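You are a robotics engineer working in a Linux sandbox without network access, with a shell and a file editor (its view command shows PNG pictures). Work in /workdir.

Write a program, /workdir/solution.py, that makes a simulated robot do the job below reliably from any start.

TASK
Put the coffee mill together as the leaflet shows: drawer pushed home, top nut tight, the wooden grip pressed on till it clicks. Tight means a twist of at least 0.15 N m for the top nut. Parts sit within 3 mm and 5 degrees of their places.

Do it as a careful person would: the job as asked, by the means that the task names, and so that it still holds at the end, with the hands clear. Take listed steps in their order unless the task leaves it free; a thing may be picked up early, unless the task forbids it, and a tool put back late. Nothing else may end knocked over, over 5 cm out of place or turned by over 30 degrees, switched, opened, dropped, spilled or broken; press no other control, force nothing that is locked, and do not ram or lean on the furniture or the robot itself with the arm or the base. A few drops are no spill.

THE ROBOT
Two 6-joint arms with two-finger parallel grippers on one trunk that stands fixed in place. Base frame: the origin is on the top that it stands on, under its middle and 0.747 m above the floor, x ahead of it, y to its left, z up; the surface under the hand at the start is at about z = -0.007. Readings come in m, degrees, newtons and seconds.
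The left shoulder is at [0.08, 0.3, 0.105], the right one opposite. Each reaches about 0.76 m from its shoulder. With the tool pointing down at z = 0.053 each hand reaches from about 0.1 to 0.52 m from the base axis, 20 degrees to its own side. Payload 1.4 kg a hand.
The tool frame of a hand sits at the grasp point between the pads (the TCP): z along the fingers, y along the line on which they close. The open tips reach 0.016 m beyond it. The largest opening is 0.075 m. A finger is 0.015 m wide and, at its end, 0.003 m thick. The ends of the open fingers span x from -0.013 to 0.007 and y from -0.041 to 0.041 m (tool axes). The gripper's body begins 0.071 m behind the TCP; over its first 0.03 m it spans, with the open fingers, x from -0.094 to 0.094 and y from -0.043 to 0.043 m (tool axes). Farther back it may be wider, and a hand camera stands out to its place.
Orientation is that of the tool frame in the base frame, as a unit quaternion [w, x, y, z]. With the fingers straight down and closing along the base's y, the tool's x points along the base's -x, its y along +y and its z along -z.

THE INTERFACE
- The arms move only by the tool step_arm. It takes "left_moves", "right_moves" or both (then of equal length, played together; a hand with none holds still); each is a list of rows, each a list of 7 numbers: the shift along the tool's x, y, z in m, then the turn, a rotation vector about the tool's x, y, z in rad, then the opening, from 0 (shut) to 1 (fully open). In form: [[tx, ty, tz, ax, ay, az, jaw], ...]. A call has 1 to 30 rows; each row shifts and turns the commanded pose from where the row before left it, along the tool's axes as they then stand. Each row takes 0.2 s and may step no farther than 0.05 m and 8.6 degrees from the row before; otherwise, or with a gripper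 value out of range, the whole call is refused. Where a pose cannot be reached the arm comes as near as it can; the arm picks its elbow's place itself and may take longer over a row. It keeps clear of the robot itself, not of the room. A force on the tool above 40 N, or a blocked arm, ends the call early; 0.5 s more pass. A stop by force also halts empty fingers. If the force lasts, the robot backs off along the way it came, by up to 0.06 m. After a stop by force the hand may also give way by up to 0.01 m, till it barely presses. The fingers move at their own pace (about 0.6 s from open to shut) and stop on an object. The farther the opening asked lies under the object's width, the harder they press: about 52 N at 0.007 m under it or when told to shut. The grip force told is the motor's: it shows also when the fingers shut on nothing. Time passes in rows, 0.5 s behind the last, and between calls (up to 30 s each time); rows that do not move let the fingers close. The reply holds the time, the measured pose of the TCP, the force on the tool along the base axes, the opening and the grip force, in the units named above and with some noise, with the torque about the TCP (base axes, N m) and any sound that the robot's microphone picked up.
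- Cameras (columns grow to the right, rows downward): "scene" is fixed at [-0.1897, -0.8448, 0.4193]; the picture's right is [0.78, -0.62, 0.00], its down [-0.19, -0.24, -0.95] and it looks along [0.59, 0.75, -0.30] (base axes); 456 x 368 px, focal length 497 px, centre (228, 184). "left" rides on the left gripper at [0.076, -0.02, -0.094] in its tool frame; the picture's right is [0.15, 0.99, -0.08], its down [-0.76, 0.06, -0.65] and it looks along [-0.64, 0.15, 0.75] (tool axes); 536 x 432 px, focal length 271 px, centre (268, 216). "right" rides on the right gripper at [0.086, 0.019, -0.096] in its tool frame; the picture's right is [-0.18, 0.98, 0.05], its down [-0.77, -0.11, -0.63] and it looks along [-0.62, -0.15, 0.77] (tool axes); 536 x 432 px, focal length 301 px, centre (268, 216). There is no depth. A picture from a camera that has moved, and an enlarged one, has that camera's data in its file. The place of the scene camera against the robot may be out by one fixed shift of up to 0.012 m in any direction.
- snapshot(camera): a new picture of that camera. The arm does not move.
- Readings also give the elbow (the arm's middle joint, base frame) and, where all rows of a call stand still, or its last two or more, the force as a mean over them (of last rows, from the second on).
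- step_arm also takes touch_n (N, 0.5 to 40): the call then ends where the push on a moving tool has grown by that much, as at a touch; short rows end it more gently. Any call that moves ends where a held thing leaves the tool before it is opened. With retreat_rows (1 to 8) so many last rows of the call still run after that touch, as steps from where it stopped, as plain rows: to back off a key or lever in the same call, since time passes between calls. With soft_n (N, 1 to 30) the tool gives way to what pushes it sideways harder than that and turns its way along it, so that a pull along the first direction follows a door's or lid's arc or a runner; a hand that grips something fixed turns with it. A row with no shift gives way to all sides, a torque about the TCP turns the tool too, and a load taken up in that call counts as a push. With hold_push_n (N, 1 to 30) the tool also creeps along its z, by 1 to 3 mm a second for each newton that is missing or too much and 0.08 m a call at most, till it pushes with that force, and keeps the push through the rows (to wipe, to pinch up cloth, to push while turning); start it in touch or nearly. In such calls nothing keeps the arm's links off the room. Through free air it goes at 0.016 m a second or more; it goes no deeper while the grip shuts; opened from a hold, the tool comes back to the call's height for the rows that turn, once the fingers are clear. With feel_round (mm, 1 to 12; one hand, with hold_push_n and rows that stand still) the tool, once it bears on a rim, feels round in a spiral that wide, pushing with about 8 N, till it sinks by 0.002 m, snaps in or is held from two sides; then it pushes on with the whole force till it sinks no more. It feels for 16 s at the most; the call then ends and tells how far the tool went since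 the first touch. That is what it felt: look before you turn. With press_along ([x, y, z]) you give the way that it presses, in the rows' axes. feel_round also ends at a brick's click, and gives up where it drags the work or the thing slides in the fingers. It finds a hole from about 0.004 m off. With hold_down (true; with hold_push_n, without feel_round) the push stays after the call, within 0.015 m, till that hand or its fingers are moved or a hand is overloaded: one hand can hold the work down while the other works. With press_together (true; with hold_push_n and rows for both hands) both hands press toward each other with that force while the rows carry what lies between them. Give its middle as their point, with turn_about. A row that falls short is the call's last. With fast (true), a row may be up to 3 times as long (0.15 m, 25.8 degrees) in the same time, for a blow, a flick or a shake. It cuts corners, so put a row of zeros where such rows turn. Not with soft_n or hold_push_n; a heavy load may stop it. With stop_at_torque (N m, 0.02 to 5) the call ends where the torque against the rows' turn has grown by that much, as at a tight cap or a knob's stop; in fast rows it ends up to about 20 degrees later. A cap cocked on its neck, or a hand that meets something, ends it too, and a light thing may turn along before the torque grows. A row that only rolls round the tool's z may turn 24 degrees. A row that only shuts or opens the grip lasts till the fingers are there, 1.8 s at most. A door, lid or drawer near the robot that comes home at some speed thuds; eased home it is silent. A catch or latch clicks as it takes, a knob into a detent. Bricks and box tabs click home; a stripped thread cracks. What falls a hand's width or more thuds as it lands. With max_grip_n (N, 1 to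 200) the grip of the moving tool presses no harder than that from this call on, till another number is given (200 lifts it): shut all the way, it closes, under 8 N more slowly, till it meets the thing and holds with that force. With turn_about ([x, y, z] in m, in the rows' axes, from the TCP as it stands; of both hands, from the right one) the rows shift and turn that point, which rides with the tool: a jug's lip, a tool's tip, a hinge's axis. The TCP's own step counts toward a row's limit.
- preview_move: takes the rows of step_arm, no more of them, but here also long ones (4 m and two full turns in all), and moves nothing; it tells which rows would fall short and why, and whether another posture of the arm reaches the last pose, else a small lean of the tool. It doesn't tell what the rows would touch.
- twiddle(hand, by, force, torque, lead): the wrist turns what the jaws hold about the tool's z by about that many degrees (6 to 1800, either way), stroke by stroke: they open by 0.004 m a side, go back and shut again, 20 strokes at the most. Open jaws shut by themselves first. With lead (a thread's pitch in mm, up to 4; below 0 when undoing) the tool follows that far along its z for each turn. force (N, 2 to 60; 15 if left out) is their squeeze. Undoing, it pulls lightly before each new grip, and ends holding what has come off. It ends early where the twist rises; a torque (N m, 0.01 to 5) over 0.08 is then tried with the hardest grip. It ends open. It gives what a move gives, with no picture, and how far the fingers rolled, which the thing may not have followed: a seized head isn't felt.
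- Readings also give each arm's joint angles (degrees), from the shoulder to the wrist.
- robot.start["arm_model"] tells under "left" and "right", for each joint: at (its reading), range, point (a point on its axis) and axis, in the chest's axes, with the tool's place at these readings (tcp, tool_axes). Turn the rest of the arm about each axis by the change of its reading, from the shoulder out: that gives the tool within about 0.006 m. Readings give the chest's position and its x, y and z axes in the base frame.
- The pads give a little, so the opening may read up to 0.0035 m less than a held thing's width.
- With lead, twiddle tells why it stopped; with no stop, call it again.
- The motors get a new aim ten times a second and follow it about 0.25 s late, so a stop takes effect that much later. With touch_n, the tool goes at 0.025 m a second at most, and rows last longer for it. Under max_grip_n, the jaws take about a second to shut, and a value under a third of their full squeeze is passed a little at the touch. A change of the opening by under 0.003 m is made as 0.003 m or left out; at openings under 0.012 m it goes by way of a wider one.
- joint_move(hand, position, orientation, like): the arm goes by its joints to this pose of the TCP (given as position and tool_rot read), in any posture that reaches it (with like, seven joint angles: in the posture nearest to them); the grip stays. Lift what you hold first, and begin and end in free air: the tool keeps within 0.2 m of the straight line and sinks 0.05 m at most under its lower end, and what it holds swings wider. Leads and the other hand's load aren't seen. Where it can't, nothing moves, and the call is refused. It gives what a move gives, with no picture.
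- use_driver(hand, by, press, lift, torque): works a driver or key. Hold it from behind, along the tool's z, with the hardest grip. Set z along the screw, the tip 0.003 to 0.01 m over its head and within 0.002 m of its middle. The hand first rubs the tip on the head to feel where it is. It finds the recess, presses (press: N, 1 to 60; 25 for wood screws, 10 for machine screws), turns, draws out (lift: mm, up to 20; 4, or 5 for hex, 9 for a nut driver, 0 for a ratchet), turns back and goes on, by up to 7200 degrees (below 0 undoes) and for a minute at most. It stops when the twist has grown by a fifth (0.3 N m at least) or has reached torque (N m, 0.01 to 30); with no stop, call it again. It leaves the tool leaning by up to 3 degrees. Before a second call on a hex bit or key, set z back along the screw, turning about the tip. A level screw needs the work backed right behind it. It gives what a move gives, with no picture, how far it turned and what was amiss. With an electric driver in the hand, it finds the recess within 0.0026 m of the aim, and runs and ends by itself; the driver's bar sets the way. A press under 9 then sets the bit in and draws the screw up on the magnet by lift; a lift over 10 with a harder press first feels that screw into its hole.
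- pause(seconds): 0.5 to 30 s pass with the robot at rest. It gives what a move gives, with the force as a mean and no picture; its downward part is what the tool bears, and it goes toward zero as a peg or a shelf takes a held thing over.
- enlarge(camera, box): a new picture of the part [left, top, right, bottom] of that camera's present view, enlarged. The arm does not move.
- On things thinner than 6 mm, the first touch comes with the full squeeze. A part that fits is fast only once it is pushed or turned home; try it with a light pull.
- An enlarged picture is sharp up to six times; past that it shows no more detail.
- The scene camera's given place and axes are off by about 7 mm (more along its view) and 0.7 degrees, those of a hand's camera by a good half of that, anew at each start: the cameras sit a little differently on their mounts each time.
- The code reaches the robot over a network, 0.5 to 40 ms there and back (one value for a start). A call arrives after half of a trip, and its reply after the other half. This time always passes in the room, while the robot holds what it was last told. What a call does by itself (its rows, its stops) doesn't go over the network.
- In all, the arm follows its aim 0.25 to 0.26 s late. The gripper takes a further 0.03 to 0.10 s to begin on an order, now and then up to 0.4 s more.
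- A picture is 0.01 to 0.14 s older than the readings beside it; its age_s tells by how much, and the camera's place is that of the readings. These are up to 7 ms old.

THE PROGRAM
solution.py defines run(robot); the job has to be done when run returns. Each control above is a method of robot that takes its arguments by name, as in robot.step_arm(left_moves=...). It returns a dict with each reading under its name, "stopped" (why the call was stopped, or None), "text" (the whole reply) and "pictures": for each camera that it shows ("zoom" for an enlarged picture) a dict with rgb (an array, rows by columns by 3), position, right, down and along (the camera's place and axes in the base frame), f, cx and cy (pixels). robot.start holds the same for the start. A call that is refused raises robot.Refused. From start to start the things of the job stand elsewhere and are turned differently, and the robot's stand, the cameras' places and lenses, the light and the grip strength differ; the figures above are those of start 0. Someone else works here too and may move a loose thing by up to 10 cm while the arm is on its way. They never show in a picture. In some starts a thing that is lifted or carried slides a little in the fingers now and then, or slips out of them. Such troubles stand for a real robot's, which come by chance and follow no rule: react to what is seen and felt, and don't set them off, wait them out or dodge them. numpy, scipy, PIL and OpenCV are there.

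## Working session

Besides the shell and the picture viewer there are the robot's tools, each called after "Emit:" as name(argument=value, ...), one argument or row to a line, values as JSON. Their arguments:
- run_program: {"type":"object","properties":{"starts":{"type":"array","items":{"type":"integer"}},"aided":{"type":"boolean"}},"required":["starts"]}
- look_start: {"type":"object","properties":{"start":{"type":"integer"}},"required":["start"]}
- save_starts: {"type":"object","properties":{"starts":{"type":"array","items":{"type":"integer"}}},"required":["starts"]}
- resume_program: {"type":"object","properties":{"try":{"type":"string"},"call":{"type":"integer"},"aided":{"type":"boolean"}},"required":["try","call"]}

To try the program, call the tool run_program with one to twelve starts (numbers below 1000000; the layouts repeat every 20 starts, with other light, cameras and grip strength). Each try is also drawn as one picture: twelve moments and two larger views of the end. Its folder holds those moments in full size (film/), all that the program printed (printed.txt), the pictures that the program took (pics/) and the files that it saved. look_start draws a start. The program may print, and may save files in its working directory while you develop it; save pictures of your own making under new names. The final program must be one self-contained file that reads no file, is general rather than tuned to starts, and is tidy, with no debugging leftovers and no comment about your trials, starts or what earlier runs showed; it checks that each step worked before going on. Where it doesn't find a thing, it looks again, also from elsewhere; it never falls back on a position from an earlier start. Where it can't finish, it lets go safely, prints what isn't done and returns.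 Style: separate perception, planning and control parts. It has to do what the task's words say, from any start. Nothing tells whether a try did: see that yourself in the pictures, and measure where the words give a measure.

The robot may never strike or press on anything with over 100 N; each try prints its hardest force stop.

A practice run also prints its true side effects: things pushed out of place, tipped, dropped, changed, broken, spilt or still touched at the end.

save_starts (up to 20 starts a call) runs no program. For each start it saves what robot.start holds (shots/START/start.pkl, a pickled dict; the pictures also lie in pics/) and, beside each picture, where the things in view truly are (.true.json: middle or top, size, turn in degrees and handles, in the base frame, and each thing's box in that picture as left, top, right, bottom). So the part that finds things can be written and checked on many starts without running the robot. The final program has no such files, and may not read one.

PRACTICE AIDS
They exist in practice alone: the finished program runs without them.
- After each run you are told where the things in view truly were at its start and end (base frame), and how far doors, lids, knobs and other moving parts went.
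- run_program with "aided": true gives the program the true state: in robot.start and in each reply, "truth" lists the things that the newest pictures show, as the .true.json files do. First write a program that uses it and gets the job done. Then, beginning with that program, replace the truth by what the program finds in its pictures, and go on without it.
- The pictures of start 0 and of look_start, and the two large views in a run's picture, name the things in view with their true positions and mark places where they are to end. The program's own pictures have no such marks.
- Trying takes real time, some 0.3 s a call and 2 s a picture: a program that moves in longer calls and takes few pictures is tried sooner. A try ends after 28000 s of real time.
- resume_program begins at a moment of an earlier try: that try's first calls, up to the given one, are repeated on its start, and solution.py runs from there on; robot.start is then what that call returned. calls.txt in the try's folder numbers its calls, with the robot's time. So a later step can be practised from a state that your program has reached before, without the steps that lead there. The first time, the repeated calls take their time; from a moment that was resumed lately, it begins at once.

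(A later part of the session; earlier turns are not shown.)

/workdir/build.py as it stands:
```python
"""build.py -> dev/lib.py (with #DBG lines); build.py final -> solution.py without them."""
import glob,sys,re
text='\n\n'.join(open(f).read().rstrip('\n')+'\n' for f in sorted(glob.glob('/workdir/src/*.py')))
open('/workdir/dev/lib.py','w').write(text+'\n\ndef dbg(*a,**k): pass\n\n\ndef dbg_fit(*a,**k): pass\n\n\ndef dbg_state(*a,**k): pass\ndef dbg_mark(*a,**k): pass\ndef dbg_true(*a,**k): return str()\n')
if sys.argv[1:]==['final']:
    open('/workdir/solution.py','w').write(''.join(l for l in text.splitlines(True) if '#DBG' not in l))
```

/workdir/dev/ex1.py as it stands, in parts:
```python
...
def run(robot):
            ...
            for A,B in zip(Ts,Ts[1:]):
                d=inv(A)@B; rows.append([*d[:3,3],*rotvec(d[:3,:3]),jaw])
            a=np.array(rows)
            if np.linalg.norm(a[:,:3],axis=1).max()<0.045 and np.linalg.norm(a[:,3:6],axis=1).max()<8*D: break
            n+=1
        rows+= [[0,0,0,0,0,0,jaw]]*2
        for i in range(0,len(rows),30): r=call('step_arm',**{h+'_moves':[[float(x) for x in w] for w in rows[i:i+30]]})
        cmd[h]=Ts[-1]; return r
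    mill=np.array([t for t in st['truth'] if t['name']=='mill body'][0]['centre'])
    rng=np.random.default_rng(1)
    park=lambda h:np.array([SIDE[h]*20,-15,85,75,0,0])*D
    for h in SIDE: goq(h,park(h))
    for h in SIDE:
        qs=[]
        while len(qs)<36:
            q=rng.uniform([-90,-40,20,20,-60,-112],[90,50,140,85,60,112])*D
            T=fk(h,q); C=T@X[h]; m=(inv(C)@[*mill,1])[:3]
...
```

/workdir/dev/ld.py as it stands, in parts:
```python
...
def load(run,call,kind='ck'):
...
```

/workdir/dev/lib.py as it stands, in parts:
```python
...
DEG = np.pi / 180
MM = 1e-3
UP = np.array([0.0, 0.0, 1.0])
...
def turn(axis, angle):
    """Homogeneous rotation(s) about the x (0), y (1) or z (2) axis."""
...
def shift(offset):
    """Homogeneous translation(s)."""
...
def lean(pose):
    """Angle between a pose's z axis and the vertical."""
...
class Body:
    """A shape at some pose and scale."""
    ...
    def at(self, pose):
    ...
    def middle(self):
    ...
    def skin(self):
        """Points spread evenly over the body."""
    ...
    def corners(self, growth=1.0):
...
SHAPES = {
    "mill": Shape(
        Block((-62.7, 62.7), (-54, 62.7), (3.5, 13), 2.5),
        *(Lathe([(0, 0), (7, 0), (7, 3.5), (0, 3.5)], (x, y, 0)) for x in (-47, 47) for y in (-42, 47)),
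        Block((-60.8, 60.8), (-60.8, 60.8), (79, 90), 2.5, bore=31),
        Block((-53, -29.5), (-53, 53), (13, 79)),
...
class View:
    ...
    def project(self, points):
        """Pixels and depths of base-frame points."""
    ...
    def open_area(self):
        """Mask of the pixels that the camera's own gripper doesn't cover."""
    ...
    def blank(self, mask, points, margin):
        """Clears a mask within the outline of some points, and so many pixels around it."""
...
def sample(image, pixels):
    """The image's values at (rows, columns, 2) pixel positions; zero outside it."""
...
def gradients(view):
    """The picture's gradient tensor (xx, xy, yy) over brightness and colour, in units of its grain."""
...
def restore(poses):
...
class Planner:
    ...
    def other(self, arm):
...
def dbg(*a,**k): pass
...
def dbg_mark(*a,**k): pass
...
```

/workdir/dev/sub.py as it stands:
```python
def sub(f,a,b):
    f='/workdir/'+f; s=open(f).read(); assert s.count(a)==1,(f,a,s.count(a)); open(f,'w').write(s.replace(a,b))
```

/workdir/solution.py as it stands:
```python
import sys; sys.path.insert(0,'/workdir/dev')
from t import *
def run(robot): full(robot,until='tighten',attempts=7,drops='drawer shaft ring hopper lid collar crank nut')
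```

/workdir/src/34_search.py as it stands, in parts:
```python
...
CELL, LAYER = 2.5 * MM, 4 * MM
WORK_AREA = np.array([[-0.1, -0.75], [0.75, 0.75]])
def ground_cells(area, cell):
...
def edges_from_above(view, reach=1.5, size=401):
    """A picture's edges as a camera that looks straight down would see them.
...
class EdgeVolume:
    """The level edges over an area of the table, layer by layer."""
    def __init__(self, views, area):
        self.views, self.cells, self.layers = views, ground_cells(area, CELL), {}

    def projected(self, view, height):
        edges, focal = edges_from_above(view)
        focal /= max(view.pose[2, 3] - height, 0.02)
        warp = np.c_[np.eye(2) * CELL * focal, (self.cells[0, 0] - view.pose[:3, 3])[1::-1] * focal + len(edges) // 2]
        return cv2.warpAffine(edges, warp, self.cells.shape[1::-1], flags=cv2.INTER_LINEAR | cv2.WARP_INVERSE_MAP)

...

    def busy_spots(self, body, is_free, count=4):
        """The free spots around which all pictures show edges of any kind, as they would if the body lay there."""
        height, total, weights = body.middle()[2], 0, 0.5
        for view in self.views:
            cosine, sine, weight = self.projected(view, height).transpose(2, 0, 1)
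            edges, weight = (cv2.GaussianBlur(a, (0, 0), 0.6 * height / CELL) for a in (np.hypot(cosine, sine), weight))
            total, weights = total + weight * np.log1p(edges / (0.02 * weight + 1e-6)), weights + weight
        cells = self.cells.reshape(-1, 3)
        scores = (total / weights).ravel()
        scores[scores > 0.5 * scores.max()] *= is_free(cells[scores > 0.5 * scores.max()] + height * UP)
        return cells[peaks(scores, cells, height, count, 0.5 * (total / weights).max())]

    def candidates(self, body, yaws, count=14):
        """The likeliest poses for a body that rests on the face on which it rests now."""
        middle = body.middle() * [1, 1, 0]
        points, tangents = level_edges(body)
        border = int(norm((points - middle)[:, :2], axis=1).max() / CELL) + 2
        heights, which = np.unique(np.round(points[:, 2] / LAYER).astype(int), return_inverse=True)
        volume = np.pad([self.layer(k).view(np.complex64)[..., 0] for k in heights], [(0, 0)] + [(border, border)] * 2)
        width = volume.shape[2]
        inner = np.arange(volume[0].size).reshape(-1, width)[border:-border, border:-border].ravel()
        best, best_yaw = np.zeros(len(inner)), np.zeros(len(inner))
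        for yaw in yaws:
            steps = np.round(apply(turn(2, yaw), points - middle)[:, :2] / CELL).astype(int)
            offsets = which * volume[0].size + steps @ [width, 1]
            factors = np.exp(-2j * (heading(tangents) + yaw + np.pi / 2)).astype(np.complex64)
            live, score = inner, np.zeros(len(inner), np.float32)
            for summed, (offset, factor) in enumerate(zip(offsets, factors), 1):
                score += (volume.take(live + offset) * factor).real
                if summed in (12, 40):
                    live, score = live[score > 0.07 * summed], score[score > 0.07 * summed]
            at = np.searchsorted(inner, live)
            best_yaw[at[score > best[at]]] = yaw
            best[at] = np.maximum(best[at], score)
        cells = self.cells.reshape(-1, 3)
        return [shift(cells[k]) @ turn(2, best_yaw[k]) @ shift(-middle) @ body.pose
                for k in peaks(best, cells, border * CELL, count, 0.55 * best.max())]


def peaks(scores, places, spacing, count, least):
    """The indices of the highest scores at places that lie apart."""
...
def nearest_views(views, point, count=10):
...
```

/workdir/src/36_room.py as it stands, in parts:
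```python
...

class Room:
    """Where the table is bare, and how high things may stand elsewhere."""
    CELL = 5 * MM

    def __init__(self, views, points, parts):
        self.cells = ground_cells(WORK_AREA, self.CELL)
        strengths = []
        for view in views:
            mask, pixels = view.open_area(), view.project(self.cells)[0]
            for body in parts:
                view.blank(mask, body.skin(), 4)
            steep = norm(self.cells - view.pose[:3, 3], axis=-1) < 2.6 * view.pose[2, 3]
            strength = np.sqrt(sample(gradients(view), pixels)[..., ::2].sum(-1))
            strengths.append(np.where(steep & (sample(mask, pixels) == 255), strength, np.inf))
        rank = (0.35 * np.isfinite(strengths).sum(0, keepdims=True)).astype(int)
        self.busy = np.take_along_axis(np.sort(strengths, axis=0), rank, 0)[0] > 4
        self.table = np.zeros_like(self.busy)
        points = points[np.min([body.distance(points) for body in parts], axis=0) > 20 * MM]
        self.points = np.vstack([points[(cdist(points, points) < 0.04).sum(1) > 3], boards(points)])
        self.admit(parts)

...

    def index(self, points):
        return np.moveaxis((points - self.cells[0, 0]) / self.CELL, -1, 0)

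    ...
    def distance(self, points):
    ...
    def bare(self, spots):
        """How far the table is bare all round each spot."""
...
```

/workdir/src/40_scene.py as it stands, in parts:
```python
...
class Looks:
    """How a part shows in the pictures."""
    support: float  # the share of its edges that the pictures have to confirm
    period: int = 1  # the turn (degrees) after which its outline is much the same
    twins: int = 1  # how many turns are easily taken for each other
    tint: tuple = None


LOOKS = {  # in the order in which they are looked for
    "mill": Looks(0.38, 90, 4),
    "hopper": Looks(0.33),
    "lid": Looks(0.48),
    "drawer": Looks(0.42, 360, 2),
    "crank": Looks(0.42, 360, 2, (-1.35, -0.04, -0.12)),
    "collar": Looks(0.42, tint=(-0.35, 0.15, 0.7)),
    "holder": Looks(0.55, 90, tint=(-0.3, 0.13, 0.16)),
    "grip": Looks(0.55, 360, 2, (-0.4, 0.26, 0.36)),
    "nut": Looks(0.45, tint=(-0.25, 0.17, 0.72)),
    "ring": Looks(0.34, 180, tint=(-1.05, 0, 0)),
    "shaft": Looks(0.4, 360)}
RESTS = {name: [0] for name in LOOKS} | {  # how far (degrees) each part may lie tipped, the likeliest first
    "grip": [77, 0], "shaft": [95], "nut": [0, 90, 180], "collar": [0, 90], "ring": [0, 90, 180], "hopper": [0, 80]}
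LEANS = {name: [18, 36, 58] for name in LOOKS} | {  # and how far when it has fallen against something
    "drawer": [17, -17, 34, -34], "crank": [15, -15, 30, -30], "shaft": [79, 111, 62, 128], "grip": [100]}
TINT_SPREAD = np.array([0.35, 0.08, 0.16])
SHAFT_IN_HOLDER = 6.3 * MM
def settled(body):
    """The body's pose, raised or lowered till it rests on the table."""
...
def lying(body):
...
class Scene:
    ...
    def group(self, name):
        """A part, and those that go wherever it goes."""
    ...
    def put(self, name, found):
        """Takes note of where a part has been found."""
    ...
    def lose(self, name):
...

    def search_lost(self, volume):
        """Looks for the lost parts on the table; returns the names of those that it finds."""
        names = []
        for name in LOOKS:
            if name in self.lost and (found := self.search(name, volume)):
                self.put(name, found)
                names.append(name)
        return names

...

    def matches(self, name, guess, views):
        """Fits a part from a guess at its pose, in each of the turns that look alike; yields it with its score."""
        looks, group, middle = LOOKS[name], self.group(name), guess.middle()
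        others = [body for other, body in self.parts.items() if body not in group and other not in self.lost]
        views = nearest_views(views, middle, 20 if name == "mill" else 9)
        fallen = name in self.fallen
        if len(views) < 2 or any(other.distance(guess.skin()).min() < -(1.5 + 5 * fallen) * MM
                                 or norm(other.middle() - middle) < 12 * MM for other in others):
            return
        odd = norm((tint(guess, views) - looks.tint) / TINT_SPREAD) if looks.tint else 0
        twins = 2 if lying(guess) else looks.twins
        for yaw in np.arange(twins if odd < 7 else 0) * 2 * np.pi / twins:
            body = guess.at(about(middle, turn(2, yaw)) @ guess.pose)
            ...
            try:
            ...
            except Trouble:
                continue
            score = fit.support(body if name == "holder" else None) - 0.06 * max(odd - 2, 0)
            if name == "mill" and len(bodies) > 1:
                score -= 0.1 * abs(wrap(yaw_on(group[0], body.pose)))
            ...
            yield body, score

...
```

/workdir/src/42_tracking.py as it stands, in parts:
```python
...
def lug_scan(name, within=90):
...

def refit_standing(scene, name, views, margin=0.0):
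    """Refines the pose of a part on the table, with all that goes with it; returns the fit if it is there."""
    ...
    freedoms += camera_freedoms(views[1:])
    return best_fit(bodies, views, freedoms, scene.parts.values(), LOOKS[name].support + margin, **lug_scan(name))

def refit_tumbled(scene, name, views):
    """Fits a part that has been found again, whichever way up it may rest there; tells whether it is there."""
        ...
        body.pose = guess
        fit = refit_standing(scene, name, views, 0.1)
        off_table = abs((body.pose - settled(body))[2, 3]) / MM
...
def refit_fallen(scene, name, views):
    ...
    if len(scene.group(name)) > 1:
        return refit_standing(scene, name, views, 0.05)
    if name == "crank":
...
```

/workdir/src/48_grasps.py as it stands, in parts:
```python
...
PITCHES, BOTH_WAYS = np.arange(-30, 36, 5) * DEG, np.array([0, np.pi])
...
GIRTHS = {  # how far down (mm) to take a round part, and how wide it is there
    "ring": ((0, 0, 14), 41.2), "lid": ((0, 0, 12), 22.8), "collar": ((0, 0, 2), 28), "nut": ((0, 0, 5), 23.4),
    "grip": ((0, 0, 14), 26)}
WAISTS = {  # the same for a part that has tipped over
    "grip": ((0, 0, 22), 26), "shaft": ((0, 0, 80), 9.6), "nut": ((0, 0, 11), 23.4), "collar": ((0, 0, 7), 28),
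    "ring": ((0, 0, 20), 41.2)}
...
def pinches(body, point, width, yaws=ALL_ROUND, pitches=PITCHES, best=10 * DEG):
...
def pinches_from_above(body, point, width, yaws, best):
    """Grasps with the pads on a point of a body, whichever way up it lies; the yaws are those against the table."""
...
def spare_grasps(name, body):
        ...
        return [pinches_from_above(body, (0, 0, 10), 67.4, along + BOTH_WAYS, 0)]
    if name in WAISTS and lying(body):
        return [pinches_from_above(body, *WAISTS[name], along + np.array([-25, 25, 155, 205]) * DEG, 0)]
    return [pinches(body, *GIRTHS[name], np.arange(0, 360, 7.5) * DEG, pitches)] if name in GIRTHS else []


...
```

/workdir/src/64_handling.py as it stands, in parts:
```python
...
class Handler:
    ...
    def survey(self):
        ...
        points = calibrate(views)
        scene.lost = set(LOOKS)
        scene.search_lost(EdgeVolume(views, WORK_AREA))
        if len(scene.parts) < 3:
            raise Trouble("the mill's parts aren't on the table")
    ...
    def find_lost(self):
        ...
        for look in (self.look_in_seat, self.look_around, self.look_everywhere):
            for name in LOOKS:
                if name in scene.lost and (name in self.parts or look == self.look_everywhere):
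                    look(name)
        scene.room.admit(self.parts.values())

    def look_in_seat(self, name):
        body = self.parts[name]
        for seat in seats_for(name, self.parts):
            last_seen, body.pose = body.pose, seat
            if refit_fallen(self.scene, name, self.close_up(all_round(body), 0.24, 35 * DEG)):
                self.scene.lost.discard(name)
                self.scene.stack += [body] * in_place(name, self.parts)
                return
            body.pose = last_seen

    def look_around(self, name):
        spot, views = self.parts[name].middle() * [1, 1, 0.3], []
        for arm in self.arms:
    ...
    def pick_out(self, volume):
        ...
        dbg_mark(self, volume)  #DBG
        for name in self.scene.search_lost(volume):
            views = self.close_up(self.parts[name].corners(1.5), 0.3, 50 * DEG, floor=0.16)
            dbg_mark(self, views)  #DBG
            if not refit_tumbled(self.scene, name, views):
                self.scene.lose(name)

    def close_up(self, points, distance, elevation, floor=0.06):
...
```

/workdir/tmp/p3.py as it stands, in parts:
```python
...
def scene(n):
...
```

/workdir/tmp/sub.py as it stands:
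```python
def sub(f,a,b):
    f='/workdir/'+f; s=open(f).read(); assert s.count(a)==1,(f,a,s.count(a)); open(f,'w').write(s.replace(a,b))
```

```bash
cd /workdir && cat > tmp/e.py <<'EOF'
from sub import sub
s=open('src/34_search.py').read()
a=s.index('    def busy_spots'); b=s.index('    def candidates')
open('src/34_search.py','w').write(s[:a]+s[b:])
sub('src/34_search.py','''    def projected(self, view, height):
        edges, focal = edges_from_above(view)''','''    def projected(self, view, height):
        """A picture's edges, as if they all lay at one height."""
        edges, focal = edges_from_above(view)''')
sub('src/36_room.py','''        strengths = []
        for view in views:
            mask, pixels = view.open_area(), view.project(self.cells)[0]
            for body in parts:
                view.blank(mask, body.skin(), 4)
            steep = norm(self.cells - view.pose[:3, 3], axis=-1) < 2.6 * view.pose[2, 3]
            strength = np.sqrt(sample(gradients(view), pixels)[..., ::2].sum(-1))
            strengths.append(np.where(steep & (sample(mask, pixels) == 255), strength, np.inf))
        rank = (0.35 * np.isfinite(strengths).sum(0, keepdims=True)).astype(int)
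        self.busy = np.take_along_axis(np.sort(strengths, axis=0), rank, 0)[0] > 4
        self.table''','''        self.busy = texture(views, self.cells, parts) > 4
        self.table''')
sub('src/36_room.py','''class Room:
''','''def texture(views, cells, parts, blur=1):
    """How strong an edge most pictures show at each cell, where no part hides it; infinite where none sees it."""
    strengths = []
    for view in views:
        mask, pixels = view.open_area(), view.project(cells)[0]
        for body in parts:
            view.blank(mask, body.skin(), 3 + blur)
        steep = norm(cells - view.pose[:3, 3], axis=-1) < 2.6 * view.pose[2, 3]
        strength = cv2.blur(np.sqrt(gradients(view)[..., ::2].sum(-1)).clip(max=12), (blur, blur))
        strengths.append(np.where(steep & (sample(mask, pixels) == 255), sample(strength, pixels), np.inf))
    rank = (0.35 * np.isfinite(strengths).sum(0, keepdims=True)).astype(int)
    return np.take_along_axis(np.sort(strengths, axis=0), rank, 0)[0]


class Room:
''')
sub('src/36_room.py','''    def index(self, points):''','''    def strangers(self, views, parts, area, count=2):
        """The spots within an area at which something other than the parts lies on table that was bare."""
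        strength = np.nan_to_num(texture(views, self.cells + 10 * MM * UP, parts, 9), posinf=0)
        within = np.all((self.cells[..., :2] > area[0]) & (self.cells[..., :2] < area[1]), -1)
        scores = ndimage.gaussian_filter(strength * within * (self.space > 5 * MM), 2)
        cells = self.cells.reshape(-1, 3)
        return cells[peaks(scores.ravel(), cells, 0.05, count, 3.5)]

    def index(self, points):''')
sub('src/34_search.py','''        self.views, self.cells, self.layers = views, ground_cells(area, CELL), {}''','''        self.views, self.area, self.cells, self.layers = views, area, ground_cells(area, CELL), {}''')
sub('src/40_scene.py','''    support: float  # the share of its edges that the pictures have to confirm
''','''    support: float  # the share of its edges that the pictures have to confirm
    proof: float  # and the share in close-ups, where it is found anew
''')
sub('src/40_scene.py','''    "mill": Looks(0.38, 90, 4),
    "hopper": Looks(0.33),
    "lid": Looks(0.48),
    "drawer": Looks(0.42, 360, 2),
    "crank": Looks(0.42, 360, 2, (-1.35, -0.04, -0.12)),
    "collar": Looks(0.42, tint=(-0.35, 0.15, 0.7)),
    "holder": Looks(0.55, 90, tint=(-0.3, 0.13, 0.16)),
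    "grip": Looks(0.55, 360, 2, (-0.4, 0.26, 0.36)),
    "nut": Looks(0.45, tint=(-0.25, 0.17, 0.72)),
    "ring": Looks(0.34, 180, tint=(-1.05, 0, 0)),
    "shaft": Looks(0.4, 360)}''','''    "mill": Looks(0.38, 0.48, 90, 4),
    "hopper": Looks(0.33, 0.45),
    "lid": Looks(0.48, 0.58),
    "drawer": Looks(0.42, 0.55, 360, 2),
    "crank": Looks(0.42, 0.55, 360, 2, (-1.35, -0.04, -0.12)),
    "collar": Looks(0.42, 0.55, tint=(-0.35, 0.15, 0.7)),
    "holder": Looks(0.55, 0.65, 90, tint=(-0.3, 0.13, 0.16)),
    "grip": Looks(0.55, 0.65, 360, 2, (-0.4, 0.26, 0.36)),
    "nut": Looks(0.45, 0.55, tint=(-0.25, 0.17, 0.72)),
    "ring": Looks(0.34, 0.5, 180, tint=(-1.05, 0, 0)),
    "shaft": Looks(0.4, 0.44, 360)}''')
s=open('src/40_scene.py').read()
a=s.index('    def search_lost'); b=s.index('    def matches')
s=s[:a]+'''    def others(self, name):
        """The parts that are known to be where they are, but for one and those that go with it."""
        return [body for other, body in self.parts.items() if body not in self.group(name) and other not in self.lost]

    def model(self, name, tip=0, axis=0):
        """A part that rests on the table, tipped by so many degrees."""
        body = Body(SHAPES[name], turn(axis, tip * DEG), self.parts["mill"].scale if "mill" in self.parts else 1.0)
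        return body.at(settled(body))

    def search(self, name, volume):
        """The matches for a part that lies on the table, the best first."""
        looks, bodies, scores = LOOKS[name], [], []
        fallen = name in self.fallen
        leans = itertools.product(LEANS[name] * fallen, (0, 1) if name in ("drawer", "crank") else (0,))
        for tip, axis in [*itertools.product(RESTS[name], (0,)), *leans]:
            if max(scores, default=0) > looks.support + 0.2 * (name in self.parts or name == "grip"):
                break
            model = self.model(name, tip, axis)
            step = 3 * MM / norm(model.corners()[0] - model.middle())
            for pose in volume.candidates(model, np.arange(0, (360 if tip % 180 else looks.period) * DEG, step)):
                for body, score in self.matches(name, model.at(pose), volume.views):
                    bodies.append(body)
                    scores.append(score - 0.03 * (tip != RESTS[name][0]) - 0.04 * (tip not in RESTS[name]))
        best = peaks(scores, np.array([body.middle() for body in bodies]), 0.03, 3, looks.support - 0.06 * fallen)
        dbg("search", name, *[np.r_[scores[k] * 100, bodies[k].middle() / MM, lean(bodies[k].pose) / DEG] for k in best])  #DBG
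        return [bodies[k] for k in best]

    def suspects(self, name, volume):
        """The poses at which a closer look for a lost part is worth while."""
        found, model = self.search(name, volume), self.model(name, RESTS[name][0])
        for spot in self.room.strangers(volume.views, self.others(name), volume.area) if len(RESTS[name]) > 1 else ():
            if all(norm((body.middle() - spot)[:2]) > 20 * MM for body in found):
                found.insert(1, model.at(shift((spot - model.middle()) * [1, 1, 0]) @ model.pose))
        return found

'''+s[b:]
open('src/40_scene.py','w').write(s)
sub('src/40_scene.py','''        looks, group, middle = LOOKS[name], self.group(name), guess.middle()
        others = [body for other, body in self.parts.items() if body not in group and other not in self.lost]
        views = nearest_views(views, middle, 20 if name == "mill" else 9)
        fallen = name in self.fallen
        if len(views) < 2 or any(other.distance(guess.skin()).min() < -(1.5 + 5 * fallen) * MM
                                 or norm(other.middle() - middle) < 12 * MM for other in others):
            return
''','''        looks, group, others, middle = LOOKS[name], self.group(name), self.others(name), guess.middle()
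        views = nearest_views(views, middle, 20 if name == "mill" else 9)
        fallen = name in self.fallen
        if len(views) < 2 or any(other.distance(guess.skin()).min() < -(1.5 + 5 * fallen) * MM
                                 or norm(other.middle() - middle) < 12 * MM for other in others):
            return
        in_clutter = self.room is not None and self.room.distance(middle * [1, 1, 0]) < 0
''')
sub('src/40_scene.py','''- 0.06 * max(odd - 2, 0)
''','''- 0.06 * max(odd - 2, 0) - 0.1 * in_clutter
''')
sub('src/64_handling.py','''        scene.lost = set(LOOKS)
        scene.search_lost(EdgeVolume(views, WORK_AREA))
''','''        scene.lost, volume = set(LOOKS), EdgeVolume(views, WORK_AREA)
        for name in LOOKS:
            if name in scene.lost and (found := scene.search(name, volume)):
                scene.put(name, found[0])
''')
sub('src/64_handling.py','''        for name in self.scene.search_lost(volume):
            views = self.close_up(self.parts[name].corners(1.5), 0.3, 50 * DEG, floor=0.16)
            dbg_mark(self, views)  #DBG
            if not refit_tumbled(self.scene, name, views):
                self.scene.lose(name)
''','''        for name in LOOKS:
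            if name in self.scene.lost:
                any(self.examine(name, suspect) for suspect in self.scene.suspects(name, volume))

    def examine(self, name, suspect):
        """Takes a close look at what may be a lost part; tells whether it is."""
        last_seen = [(body, body.pose) for body in self.parts.values()]
        self.scene.put(name, suspect)
        with contextlib.suppress(Trouble):
            views = self.close_up(self.parts[name].corners(1.8), 0.3, 50 * DEG, floor=0.16)
            dbg_mark(self, views)  #DBG
            if refit_tumbled(self.scene, name, views):
                return True
        restore(last_seen)
        self.scene.lose(name)
        return False
''')
sub('src/42_tracking.py','''def refit_standing(scene, name, views, margin=0.0):''','''def refit_standing(scene, name, views, least=0.0):''')
sub('src/42_tracking.py','''scene.parts.values(), LOOKS[name].support + margin, **lug_scan(name))''','''scene.parts.values(), max(least, LOOKS[name].support), **lug_scan(name))''')
sub('src/42_tracking.py','''refit_standing(scene, name, views, 0.1)''','''refit_standing(scene, name, views, LOOKS[name].proof)''')
sub('src/42_tracking.py','''refit_standing(scene, name, views, 0.05)''','''refit_standing(scene, name, views, LOOKS[name].proof)''')
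EOF
./py tmp/e.py; python3 build.py; cat > tmp/a.py <<'EOF'
from ld import *
import draw,lib,sys,time,aid,glob
log=[]; lib.dbg=lambda *a,**k: log.append(a)
fs=sorted(glob.glob('runs/05[2-4]*/vol_*.pkl'))
for f in fs[int(sys.argv[1])::2]:
    run=f.split('/')[1].replace('start',''); call=int(f[-8:-4])
    if (run,call) in (('054_131',852),('054_131',968),('054_131',1089),('053_126',419),('054_131',876),('054_131',991),('054_131',754)): continue
    job,truth=load(run,call,'vol'); vol=job.volume; sc=job.scene
    if not isinstance(vol,EdgeVolume) or not sc.lost: continue
    vol.area=vol.cells[[0,-1],[0,-1],:2]
    name=sorted(sc.lost)[0]; t=truth[aid.NAMES[name]]
    c=np.array(t['centre'])+job.parts['mill'].middle()-truth['mill body']['centre']
    t0=time.time(); S=sc.suspects(name,vol)
    print(run,call,name,len(vol.views),(c/MM).round()[:2],'d',[int(norm((b.middle()-c)[:2])/MM) for b in S],[(int(a[0]),int(a[1]),int(a[2]),int(a[4])) for a in log[-1][2:]],'%.0fs'%(time.time()-t0),flush=True)
EOF
(./py tmp/a.py 0 > tmp/o0 2>&1 & ./py tmp/a.py 1 > tmp/o1 2>&1; wait); sort tmp/o0 tmp/o1
```

```text
                                           ~~~~~~~~~~~~~~~~~~^^^^^^^^^^^^^^^^^^^^
                                           ~~~~~~~~~~~~~~~~~~^^^^^^^^^^^^^^^^^^^^
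                       ~~~~~~~~~~~~^^^^^^^^^^^^^^^^^^^^^^^^^^^^^^^^^^^^
                       ~~~~~~~~~~~~^^^^^^^^^^^^^^^^^^^^^^^^^^^^^^^^^^^^
                      ~~~~~~~~~~~^^^^^^^^^^
                      ~~~~~~~~~~~^^^^^^^^^^
                   ~~~~~~~~~~~^^^^^^^^^^^^^^
                   ~~~~~~~~~~~^^^^^^^^^^^^^^
           ~~~~~~~~~~~~~~~~~~~~~~~^^^^^^^^^^^^^^^^^^^^^^^^^^^^^^^^^^^^^^^^^^^^^^^^^^^^^^^^^
           ~~~~~~~~~~~~~~~~~~~~~~~^^^^^^^^^^^^^^^^^^^^^^^^^^^^^^^^^^^^^^^^^^^^^^^^^^^^^^^^^
    for body, score in self.matches(name, model.at(pose), volume.views):
    for body, score in self.matches(name, model.at(pose), volume.views):
    found, model = self.search(name, volume), self.model(name, RESTS[name][0])
    found, model = self.search(name, volume), self.model(name, RESTS[name][0])
    in_clutter = self.room is not None and self.room.distance(middle * [1, 1, 0]) < 0
    in_clutter = self.room is not None and self.room.distance(middle * [1, 1, 0]) < 0
    raise RuntimeError('input and output rank must be > 0')
    raise RuntimeError('input and output rank must be > 0')
    return ndimage.map_coordinates(self.field, self.index(points), order=1, mode="nearest")
    return ndimage.map_coordinates(self.field, self.index(points), order=1, mode="nearest")
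    t0=time.time(); S=sc.suspects(name,vol)
    t0=time.time(); S=sc.suspects(name,vol)
  File "/workdir/dev/lib.py", line 1134, in distance
  File "/workdir/dev/lib.py", line 1134, in distance
  File "/workdir/dev/lib.py", line 1254, in search
  File "/workdir/dev/lib.py", line 1254, in search
  File "/workdir/dev/lib.py", line 1263, in suspects
  File "/workdir/dev/lib.py", line 1263, in suspects
  File "/workdir/dev/lib.py", line 1277, in matches
  File "/workdir/dev/lib.py", line 1277, in matches
  File "/workdir/tmp/a.py", line 13, in <module>
  File "/workdir/tmp/a.py", line 13, in <module>
RuntimeError: input and output rank must be > 0
RuntimeError: input and output rank must be > 0
Traceback (most recent call last):
Traceback (most recent call last):
```

```bash
cd /workdir && cat > tmp/e.py <<'EOF'
from sub import sub
sub('src/40_scene.py','self.room.distance(middle * [1, 1, 0]) < 0','self.room.distance(middle * [[1, 1, 0]])[0] < 0')
EOF
./py tmp/e.py; python3 build.py; (./py tmp/a.py 0 > tmp/o0 2>&1 & ./py tmp/a.py 1 > tmp/o1 2>&1; wait); sort tmp/o0 tmp/o1 | cut -c1-200
```

```text
052_126 419 nut 6 [ 194. -140.] d [4] [(65, 196, -143, 2)] 0s
054_131 114 mill 6 [313. -29.] d [40] [(67, 338, 1, 0)] 2s
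054_131 1187 grip 44 [-154.   -7.] d [471, 845] [] 11s
054_131 145 collar 6 [ 353. -211.] d [0] [(69, 352, -211, 2)] 0s
054_131 217 drawer 6 [207. 271.] d [1] [(66, 206, 271, 0)] 1s
054_131 453 shaft 6 [ 405. -136.] d [2, 186] [(49, 406, -136, 95), (39, 286, 7, 127)] 13s
054_131 484 holder 6 [ 466. -140.] d [1] [(91, 464, -140, 0)] 0s
054_131 590 ring 6 [ 350. -355.] d [0, 196] [(48, 349, -356, 2)] 8s
054_131 635 ring 6 [ 296. -131.] d [246] [(44, 201, 97, 88)] 5s
054_131 731 ring 44 [ 296. -131.] d [609, 767] [(31, 330, -739, 54), (28, 236, 634, 92)] 20s
054_132 111 lid 6 [370. 112.] d [0] [(86, 369, 112, 0)] 0s
054_132 1376 crank 6 [ 192. -261.] d [269] [(36, 233, 5, 1)] 26s
054_132 1468 crank 44 [ 192. -261.] d [1] [(73, 193, -262, 0)] 4s
054_132 1551 nut 6 [ 331. -128.] d [1, 152] [(85, 331, -128, 1)] 1s
054_132 185 collar 6 [294.  10.] d [103] [(78, 193, -14, 2)] 0s
054_132 253 drawer 6 [67. 96.] d [83] [(80, 141, 59, 0)] 1s
054_132 498 shaft 6 [ 299. -214.] d [211, 144, 215] [(48, 325, -3, 126), (42, 396, -108, 95), (42, 249, -3, 91)] 18s
054_132 594 shaft 44 [ 299. -214.] d [] [] 39s
054_132 612 shaft 6 [ 299. -214.] d [143] [(45, 397, -109, 95)] 17s
054_132 675 shaft 6 [ 299. -214.] d [129] [(55, 229, -323, 95)] 14s
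054_132 771 lid 44 [308. 179.] d [20] [(86, 321, 164, 0)] 2s
054_132 871 ring 6 [ 259. -347.] d [302] [(41, 546, -255, 2)] 11s
054_132 996 hopper 6 [301. 294.] d [125, 147, 17] [(60, 360, 183, 59)] 4s
054_133 114 drawer 6 [200. 109.] d [0] [(73, 199, 109, 0)] 1s
054_133 268 shaft 6 [414. -59.] d [2] [(47, 415, -58, 95)] 22s
054_133 354 grip 22 [ 362. -293.] d [8, 162] [] 9s
054_133 406 grip 22 [ 362. -293.] d [8, 123] [] 6s
054_134 113 nut 6 [216. -14.] d [1, 223] [(67, 214, -14, 5)] 0s
054_134 217 drawer 6 [496. 278.] d [] [] 8s
054_134 309 drawer 44 [496. 278.] d [2] [(69, 496, 280, 0)] 4s
054_134 447 shaft 6 [ 388. -108.] d [1, 184, 151] [(42, 388, -109, 95), (38, 261, 26, 105), (36, 305, 19, 65)] 16s
054_134 565 ring 6 [ 317. -127.] d [215, 212, 148, 1] [(45, 502, -18, 39), (34, 346, 17, 100), (31, 316, -128, 90)] 7s
```

```bash
cd /workdir && cat > tmp/e.py <<'EOF'
from sub import sub
s=open('src/40_scene.py').read()
a=s.index('    def suspects'); b=s.index('    def matches')
s=s[:a]+'''    def suspects(self, name, volume):
        """The poses at which a closer look for a lost part is worth while; first those where the table was bare."""
        found, model = self.search(name, volume), self.model(name, RESTS[name][0])
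        if name not in ROLLING:
            return found
        spots = self.room.strangers(volume.views, self.others(name), volume.area)
        first = [next((body for body in found if norm((body.middle() - spot)[:2]) < 20 * MM),
                      model.at(shift((spot - model.middle()) * [1, 1, 0]) @ model.pose)) for spot in spots]
        return list(dict.fromkeys(first[:1] + found[:1] + first + found))

'''+s[b:]
open('src/40_scene.py','w').write(s)
sub('src/40_scene.py','''TINT_SPREAD =''','''ROLLING = ("grip", "nut", "collar", "ring")
TINT_SPREAD =''')
sub('src/48_grasps.py','''    if name in WAISTS and lying(body):
        return [pinches_from_above(body, *WAISTS[name], along + np.array([-25, 25, 155, 205]) * DEG, 0)]
    return [pinches(body, *GIRTHS[name], np.arange(0, 360, 7.5) * DEG, pitches)] if name in GIRTHS else []
''','''    if name == "shaft" and lying(body):
        return [pinches_from_above(body, (0, 0, z), 9.6, along + BOTH_WAYS, 0) for z in (60, 105)]
    if name == "grip" and lying(body):
        return [pinches_from_above(body, *WAISTS[name], along + np.array([-25, 25, 155, 205]) * DEG, 0)]
    if name in ROLLING and lying(body):
        height = body.shape.high[2] / MM
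        return [pinches_from_above(body, (0, 0, height / 2), height, along + np.pi / 2 + BOTH_WAYS, 0)]
    return [pinches(body, *GIRTHS[name], np.arange(0, 360, 7.5) * DEG, pitches)] if name in GIRTHS else []
''')
EOF
./py tmp/e.py; python3 build.py; ./sm 054_133 | cut -c1-420; ./sm 054_132 | cut -c1-420;  ./sm 054_131 | cut -c1-420 | head -20; ./sm 054_134 | cut -c1-420
```

```text
054_start133 
 74 drawerL 2.5 {dropped drawer 175.3 125. 31.} !!95 dropped 
 120 millR 0.9 
 146 drawerL 1.9 
 173 drawerR 0.5 o108 o104 o91 o71 o34 o33 o-1 
 235 shaftR 0.0 <246 grip 6mm -62deg> {heard: thud} {dropped shaft 334.1 -84.2 175.3} !!250 dropped 
 273 shaftR 6.7 !!293 the shaft doesn't show in the hand as it should !!305 the shaft doesn't show in the hand as it should !!354 neither arm can get at it !!356 neither arm can get at it !!358 neither arm can get at it !!411 neither arm can get at it
 low 293:shaft 0.11, 300:shaft 0.35, 305:shaft 0.33, 354:nut 0.47, 354:ring 0.34, 406:nut 0.42, 406:ring 0.32, 408:grip 0.47, 408:grip 0.38, 408:grip 0.46, 408:grip 0.40, 408:grip 0.40, 408:grip 0.33, 408:grip 0.30
054_start132 
 73 lidL 2.4 {dropped lid 374.9 123.3 29.7} !!93 dropped 
 116 lidL 2.4 
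 144 collarR 2.5 {dropped collar 159.1 -71. 28.} !!165 dropped 
 191 millR 0.9 
 216 drawerL 2.9 {dropped drawer 156.8 115.6 30.5} !!234 dropped 
 350 drawerL 3.3 
 378 drawerL 0.6 o109 o104 o96 o90 o72 o34 o34 o-1 
 461 shaftR 0.0 {heard: thud} {dropped shaft 347.8 -124.2 150.} !!479 dropped !!594 can't find the shaft 
 618 shaftR 4.8 !!643 the shaft doesn't show in the hand as it should !!777 the mill has shifted 
 781 shaftR 0.3 s1.1 P(0.1 0.3 0.1) 
 833 ringR 2.8 {dropped ring 359.1 -111.6 193.9} !!852 dropped 
 876 ringR 11.5 
 912 ringR 2.5 s0.4 P(0.6 -0.1 0.2) 
 961 hopperL 0.2 {dropped hopper 381.6 137.8 193.9} !!976 dropped 
 1001 hopperL 0.2 !!1011 the hopper has shifted 
 1015 hopperL 0.4 !!1019 the hopper has shifted 
 1116 hopperL 0.7 s0.4 P(0.9 -0.1 0.1) 
 1160 lidL 0.4 !!1165 the lid has shifted 
 1170 lidL 0.4 s4.9 s5.6 s4.9 P(0.7 2.8 4.3) !!1215 the lid doesn't sit right 
 1221 lidR 0.5 s5.2 s4.8 s4.4 P(0.6 -0.2 0.1) 
 1283 collarL 1.2 {'t take that pose from this posture; short by 0.015 m and 5.0 degrees)} !!1285 an arm was stopped short 
 1290 collarL 1.3 <1303 MOVED mill body 0.395 -0.044 0.053 0.298 -0.004 0.053 -92.00 -180.00> <1303 drawer 155mm -4deg> <1303 shaft 272mm 46deg> <1303 burr 403mm 51deg> <1303 hopper 291mm 81deg> <1303 lid 224mm 31deg> <1303 grip 11mm 71deg> s-0.1 P(1.5 -0.3 0.3) flats -0 
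 1339 crankR 0.5 {dropped crank 304.3 -60.3 217.5} !!1357 dropped flats -2 
 1479 crankR 1.0 s0.2 P(1.2 0.5 3.5) 
 1515 nutR 0.3 {dropped nut 332.7 -68.1 176.3} !!1533 dropped 
 1557 nutR 0.3 s-0.9 P(1.3 -0.9 0.9)
 low 189:collar 0.28, 189:collar 0.27, 189:collar 0.26, 189:collar 0.28, 189:collar 0.25, 189:collar 0.28, 189:collar 0.23, 189:collar 0.27, 502:shaft 0.42, 643:shaft 0.23, 650:shaft 0.21, 657:shaft 0.21, 771:lid 0.08, 875:ring 0.19
054_start131 
 74 millR 3.0 !!94 an arm was stopped in row 12 (right hand): the held thing left the too 
 121 millR 3.4 !!126 the collar isn't where it was 
 152 millR 3.4 
 179 drawerL 5.5 {dropped drawer 237.4 209.7 29.7} !!196 dropped 
 303 drawerL 6.2 
 332 drawerR 2.4 o107 o104 o98 o92 o69 o38 o39 o-1 
 416 shaftR 0.1 <433 MOVED burr holder 0.472 -0.125 0.008 0.478 -0.139 0.008 -92.00 -70.00> {dropped shaft 335.7 -19. 135.2} !!434 dropped 
 459 shaftR 2.1 !!464 the holder isn't where it was 
 490 shaftR 2.3 s0.5 P(0.8 0.6 0.8) 
 552 ringR 2.5 !!568 an arm was stopped in row 4 (right hand): the held thing left the tool 
 596 ringR 2.6 <613 grip 821mm 96deg> {heard: thud, thud, thud} {dropped ring 291.3 -81. 236.9} <614 grip 74mm 130deg> {heard: thud} !!614 dropped <615 grip 4mm 0deg> !!735 can't find the ring !!857 can't find the ring !!972 can't find the ring !!1093 neither arm can get at it !!1187 neither arm can get at it
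 low 149:collar 0.40, 149:collar 0.43, 149:collar 0.23, 149:collar 0.32, 149:collar 0.40, 149:collar 0.41, 149:collar 0.22, 149:collar 0.28, 594:ring 0.22, 594:ring 0.27, 594:ring 0.22, 594:ring 0.33, 594:ring 0.36, 594:ring 0.28
054_start134 
 74 nutR 1.0 {dropped nut 234. 1.6 93.9} !!94 dropped 
 120 nutL 1.4 
 147 millL 0.7 
 180 drawerL 0.2 {dropped drawer 175.2 76.1 149.8} !!194 dropped 
 315 drawerL 3.5 
 343 drawerL 0.3 o109 o103 o91 o72 o36 o36 o-1 
 409 shaftR 0.0 <427 collar 10mm -6deg> {dropped shaft 385.4 -131.4 88.8} !!428 dropped 
 453 shaftR 1.7 s18.0 s0.6 P(1.5 0.2 0.1) 
 524 ringR 2.9 {dropped ring 353.9 -146.9 63.6} !!544 dropped 
 570 ringR 16.1 !!574 the ring has shifted !!576 neither arm can get at it !!670 neither arm can get at it !!672 neither arm can get at it !!674 neither arm can get at it !!768 neither arm can get at it
 low 117:nut 0.47, 117:nut 0.44, 117:nut 0.32, 117:nut 0.36, 117:nut 0.35, 117:nut 0.27, 117:nut 0.47, 117:nut 0.25, 117:nut 0.38, 117:nut 0.31, 147:mill 0.43, 200:drawer 0.04, 466:shaft 0.38, 569:ring 0.45
```

```bash
cd /workdir && cat tmp/seatstat.py | head -30; python3 tmp/seatstat.py 44
```

```text
import glob,re,collections,sys
S=collections.defaultdict(list)
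for d in sorted(glob.glob('/workdir/runs/0*')):
    if int(d[14:17])<int(sys.argv[1]): continue
    try: L=open(d+'/log.txt').read().split('\n')
    except: continue
    s=collections.defaultdict(list)
    for l in L:
        w=l.replace('[',' ').replace(']',' ').split()
        if len(w)>5 and w[2]=='seat': s[w[3]].append('%.0f'%abs(float(w[5])))
        if len(w)>5 and w[2]=='placed' and abs(float(w[5]))>2.2 and w[3]!='nut': s[w[3]].append('P%.0f'%float(w[5]))
    for k,v in s.items(): S[k].append('.' if len(v)==1 else ' %s:'%d[14:].replace('start','')+','.join(v)+' ')
for k,v in S.items(): print(k,''.join(v))
grip . 046_119:16,0  046_121:15,0 .... 051_127:14,16,14,13,2  051_129:18,1  051_130:3,0 
shaft ............ 054_134:18,1 
ring . 046_121:11,15,1 ..... 051_127:11,13,10,12,11,11,7,11,1 . 051_130:10,13,10,14,11,13,0 .
hopper ...........
lid  046_119:5,0 ... 046_124:5,0  054_132:5,6,5,P3,5,5,4 
collar ......
crank ............
nut ..............
```

```bash
cd /workdir && awk '$1>=1183 && $1<=1216' runs/054_start132/log.txt | grep -v -E "pulse|learn|glance" | cut -c1-230
```

```text
1183 1920s    l at [310.  161.9  59.8] miss [ 1.4 -0.6 -0.2] dq [-0.1  0.4 -0.3 -0.  -0.1  0.1] 0--+00 F [-0.4 -0.3 -3.8] gap 21.5
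1185 1920s fit f1185_157_lid lid 0.81 | [ 0.3 -0.3 -0.1 -0.1  0.1  0. ] [-0.1  0.8  0.4  0.   0.  -0. ]
1186 1924s    l at [286.5   0.2 243.6] miss [ 0.3 -0.7 -1.5] dq [ 0.   0.1  0.3 -0.3  0.2  0.1] -+---- F [-1.8  4.3 -4.3] gap 21.5
1188 1924s fit f1188_158_lid_mill lid 0.80 mill 0.63 drawer 0.00 shaft 0.62 ring 0.66 hopper 0.88 | [0.  0.  0.  0.1 0.1 0. ] [-0.1  1.4  0.1  0.   0.  -0.4] [-0.  -0.  -0.   0.  -0.1 -0.1] [ 0.6  0.2  0.4 -0.   0.1 -0. ]
1188 1924s trim 0 [ 0.7  1.4 -4.4 -0.  -0.3 -0.3]
1189 1926s    l at [287.2   1.9 236.8] miss [ 0.3  0.4 -2.3] dq [ 0.   0.2  0.1  0.1 -0.   0.4] 0-+--+ F [ 4.3 -5.4  4. ] gap 21.5
1189 1926s trim 1 [-0.1 -0.6  2.4 -0.7  0.1  0.3]
1191 1926s fit f1191_159_lid_mill lid 0.79 mill 0.55 drawer 0.00 shaft 0.59 ring 0.64 hopper 0.86 | [-0.  0.  0.  0.  0.  0.] [ 0.2  0.4  0.6  0.   0.  -0.1] [ 0.1 -0.  -0.   0.  -0.   0.1] [ 0.5  0.3  1.1  0.   0.  -0.1]
1191 1926s trim 0 [-0.6  0.5 -1.5 -0.7  0.1  0.2]
1192 1927s trim 1 [ 0.2 -0.4 -1.6 -0.8 -0.   0.1]
1193 1928s trim 2 [ 0.2 -0.3 -1.4 -0.8 -0.1  0.1]
1194 1929s    l at [288.4   0.4 228.3] miss [-0.4  0.4  1.4] dq [-0.  -0.3  0.1 -0.1  0.   0. ] 0+0000 F [-1.7  1.9 -0.2] gap 21.5
1194 1929s gate [ 0.5 -0.5 -4.5] TRUE lid c=[-181.7  -10.4   11. ] yaw -144 tilt 0 z [ 0. 22.]
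1195 1931s    l at [286.5   3.1 210.3] miss [-0.7  0.2 -1.9] dq [0.4 0.3 0.  0.3 1.  0. ] +-+-+0 F [ 4.  -4.8  2.8] gap 21.5
1195 1931s down [-1.2  0.2 30.1]
1196 1933s    l at [287.2   3.5 191.9] miss [ 0.   0.7 -2.4] dq [ 0.1  0.2  0.2  0.1 -0.  -0. ] --+--0 F [ 3.6 -3.   2.8] gap 21.5
1196 1933s down [-0.1  0.9 11.7]
1197 1935s    l at [286.9   3.4 184.6] miss [-0.3  0.6  8.7] dq [ 0.  -0.9 -0.7  0.4  0.   0. ] 0-+-00 F [ 3.9 -2.5  5.5] gap 21.5
1197 1935s down [0.1 0.1 4.5]
1199 1935s fit f1199_160_lid_mill lid 0.87 mill 0.72 drawer 0.00 shaft 0.79 ring 0.07 hopper 0.79 | [-0.  -0.1  0.   1.5  0.5  0. ] [-0.6  0.3 -0.4  0.   0.   0.1] [ 0.   0.  -0.3 -0.1  0.  -0.4] [ 0.3  0.5  0.4 -0.   0.1 -0. ]
1200 1936s    l at [287.1   3.3 184.5] miss [ 0.2 -0.1 -0. ] dq [ 0.   0.  -0.  -0.  -0.   0.1] 000000 F [-0.2  0.5 -1.1] gap 21.5
1200 1936s seat lid [0.7 4.9 0.7] TRUE lid c=[-181.7  -10.4   11. ] yaw -144 tilt 0 z [ 0. 22.]
1201 1937s    l at [286.2   3.  187.4] miss [-0.3 -0.5 -0.1] dq [ 0.2  0.2 -0.3  0.2  0.6 -0.2] +--0+- F [-1.  -0.8 -4.4] gap 21.5
1201 1937s trim 0 [ 0.6  0.6  0.1  0.2 -0.6 -0.1]
1202 1938s    l at [285.6   3.4 184.6] miss [-0.9 -0.  10. ] dq [ 0.  -0.9 -0.9  0.5  0.2  0.2] --+--+ F [ 3.3 -2.4  6.6] gap 21.5
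1202 1938s down [-0.5 -0.6  5.1]
1204 1938s fit f1204_161_lid_mill lid 0.86 mill 0.68 drawer 0.00 shaft 0.78 ring 0.09 hopper 0.81 | [0.  0.  0.  0.7 0.6 0. ] [ 0.3  0.4 -0.3  0.   0.  -0.2] [-0.1 -0.1 -0.1  0.1 -0.3  0.1] [ 0.5  0.6 -0.2  0.   0.1 -0.1]
1205 1940s    l at [285.5   3.3 184.8] miss [-0.1 -0.2  0.1] dq [ 0.  -0.  -0.  -0.   0.1 -0. ] 000000 F [ 0.1 -0.3 -0.7] gap 21.5
1205 1940s seat lid [1.4 5.6 0.4] TRUE lid c=[-181.7  -10.4   11. ] yaw -144 tilt 0 z [ 0. 22.]
1206 1941s    l at [287.8   4.3 188.1] miss [1.1 0.4 0.2] dq [ 0.2  0.1 -0.1  0.   0.1  0.5] 0+-+0+ F [-5.1  3.3 -5.6] gap 21.5
1206 1941s trim 0 [-1.1 -0.4 -0.2 -0.1  0.2  0.3]
1207 1942s trim 1 [-0.2 -0.3 -0.2  0.1 -0.2 -0.4]
1208 1943s    l at [286.1   4.2 184.7] miss [-0.6  0.3 10.5] dq [-0.1 -1.3 -0.5  0.1 -0.2  0.2] --+-0+ F [ 2.9 -2.3  6.2] gap 21.5
1208 1943s down [ 0.  -0.2  5.6]
1210 1943s fit f1210_162_lid_mill lid 0.88 mill 0.66 drawer 0.00 shaft 0.76 ring 0.06 hopper 0.83 | [-0.  -0.1  0.   0.8  0.2  0. ] [-0.4 -0.1  0.2  0.   0.   0.3] [ 0.1  0.  -0.  -0.1  0.3 -0.1] [ 0.3  0.4  0.1  0.   0.1 -0. ]
1211 1944s    l at [286.5   3.7 184.2] miss [ 0.4 -0.5 -0.5] dq [ 0.   0.1  0.1 -0.2 -0.  -0. ] 000000 F [ 0.1 -0.4 -0.1] gap 21.5
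1211 1944s seat lid [0.9 4.9 1.2] TRUE lid c=[-181.7  -10.4   11. ] yaw -144 tilt 0 z [ 0. 22.]
1212 1945s    l at [286.8   4.1 184.2] miss [0.3 0.4 0. ] dq [ 0.1 -0.   0.  -0.   0.   0. ] 000000 F [ 1.3 -1.5  2.1] gap 21.5
1213 1946s    l at [287.    4.4 184.2] miss [ 0.2  0.3 -0.1] dq [ 0.1  0.  -0.   0.   0.1  0. ] 000000 F [-0.7  1.5 -0.7] gap 35.5
1215 1946s fit f1215_163_lid_mill lid 0.83 mill 0.85 drawer 0.00 shaft 0.73 ring 0.00 hopper 0.74 | [-0.5  0.4 -2.2  4.2 -0.6  0. ] [ 0.7  0.4 -0.2  0.   0.   0.2] [ 0.  -0.   0.1 -0.  -0.  -0.4] [ 1.1 -0.  -0.7  0.3  0.1  0. ]
1215 1946s placed lid [0.7 2.8 4.3] TRUE lid c=[-181.7  -10.4   11. ] yaw -144 tilt 0 z [ 0. 22.]
1215 1946s TROUBLE the lid doesn't sit right
1215 1946s MARK put the lid on
1216 1948s    l at [287.1   4.4 184.2] miss [0.1 0.  0. ] dq [ 0.  0. -0. -0. -0.  0.] 000000 F [-1.   0.3 -1.4] gap 35.5
```

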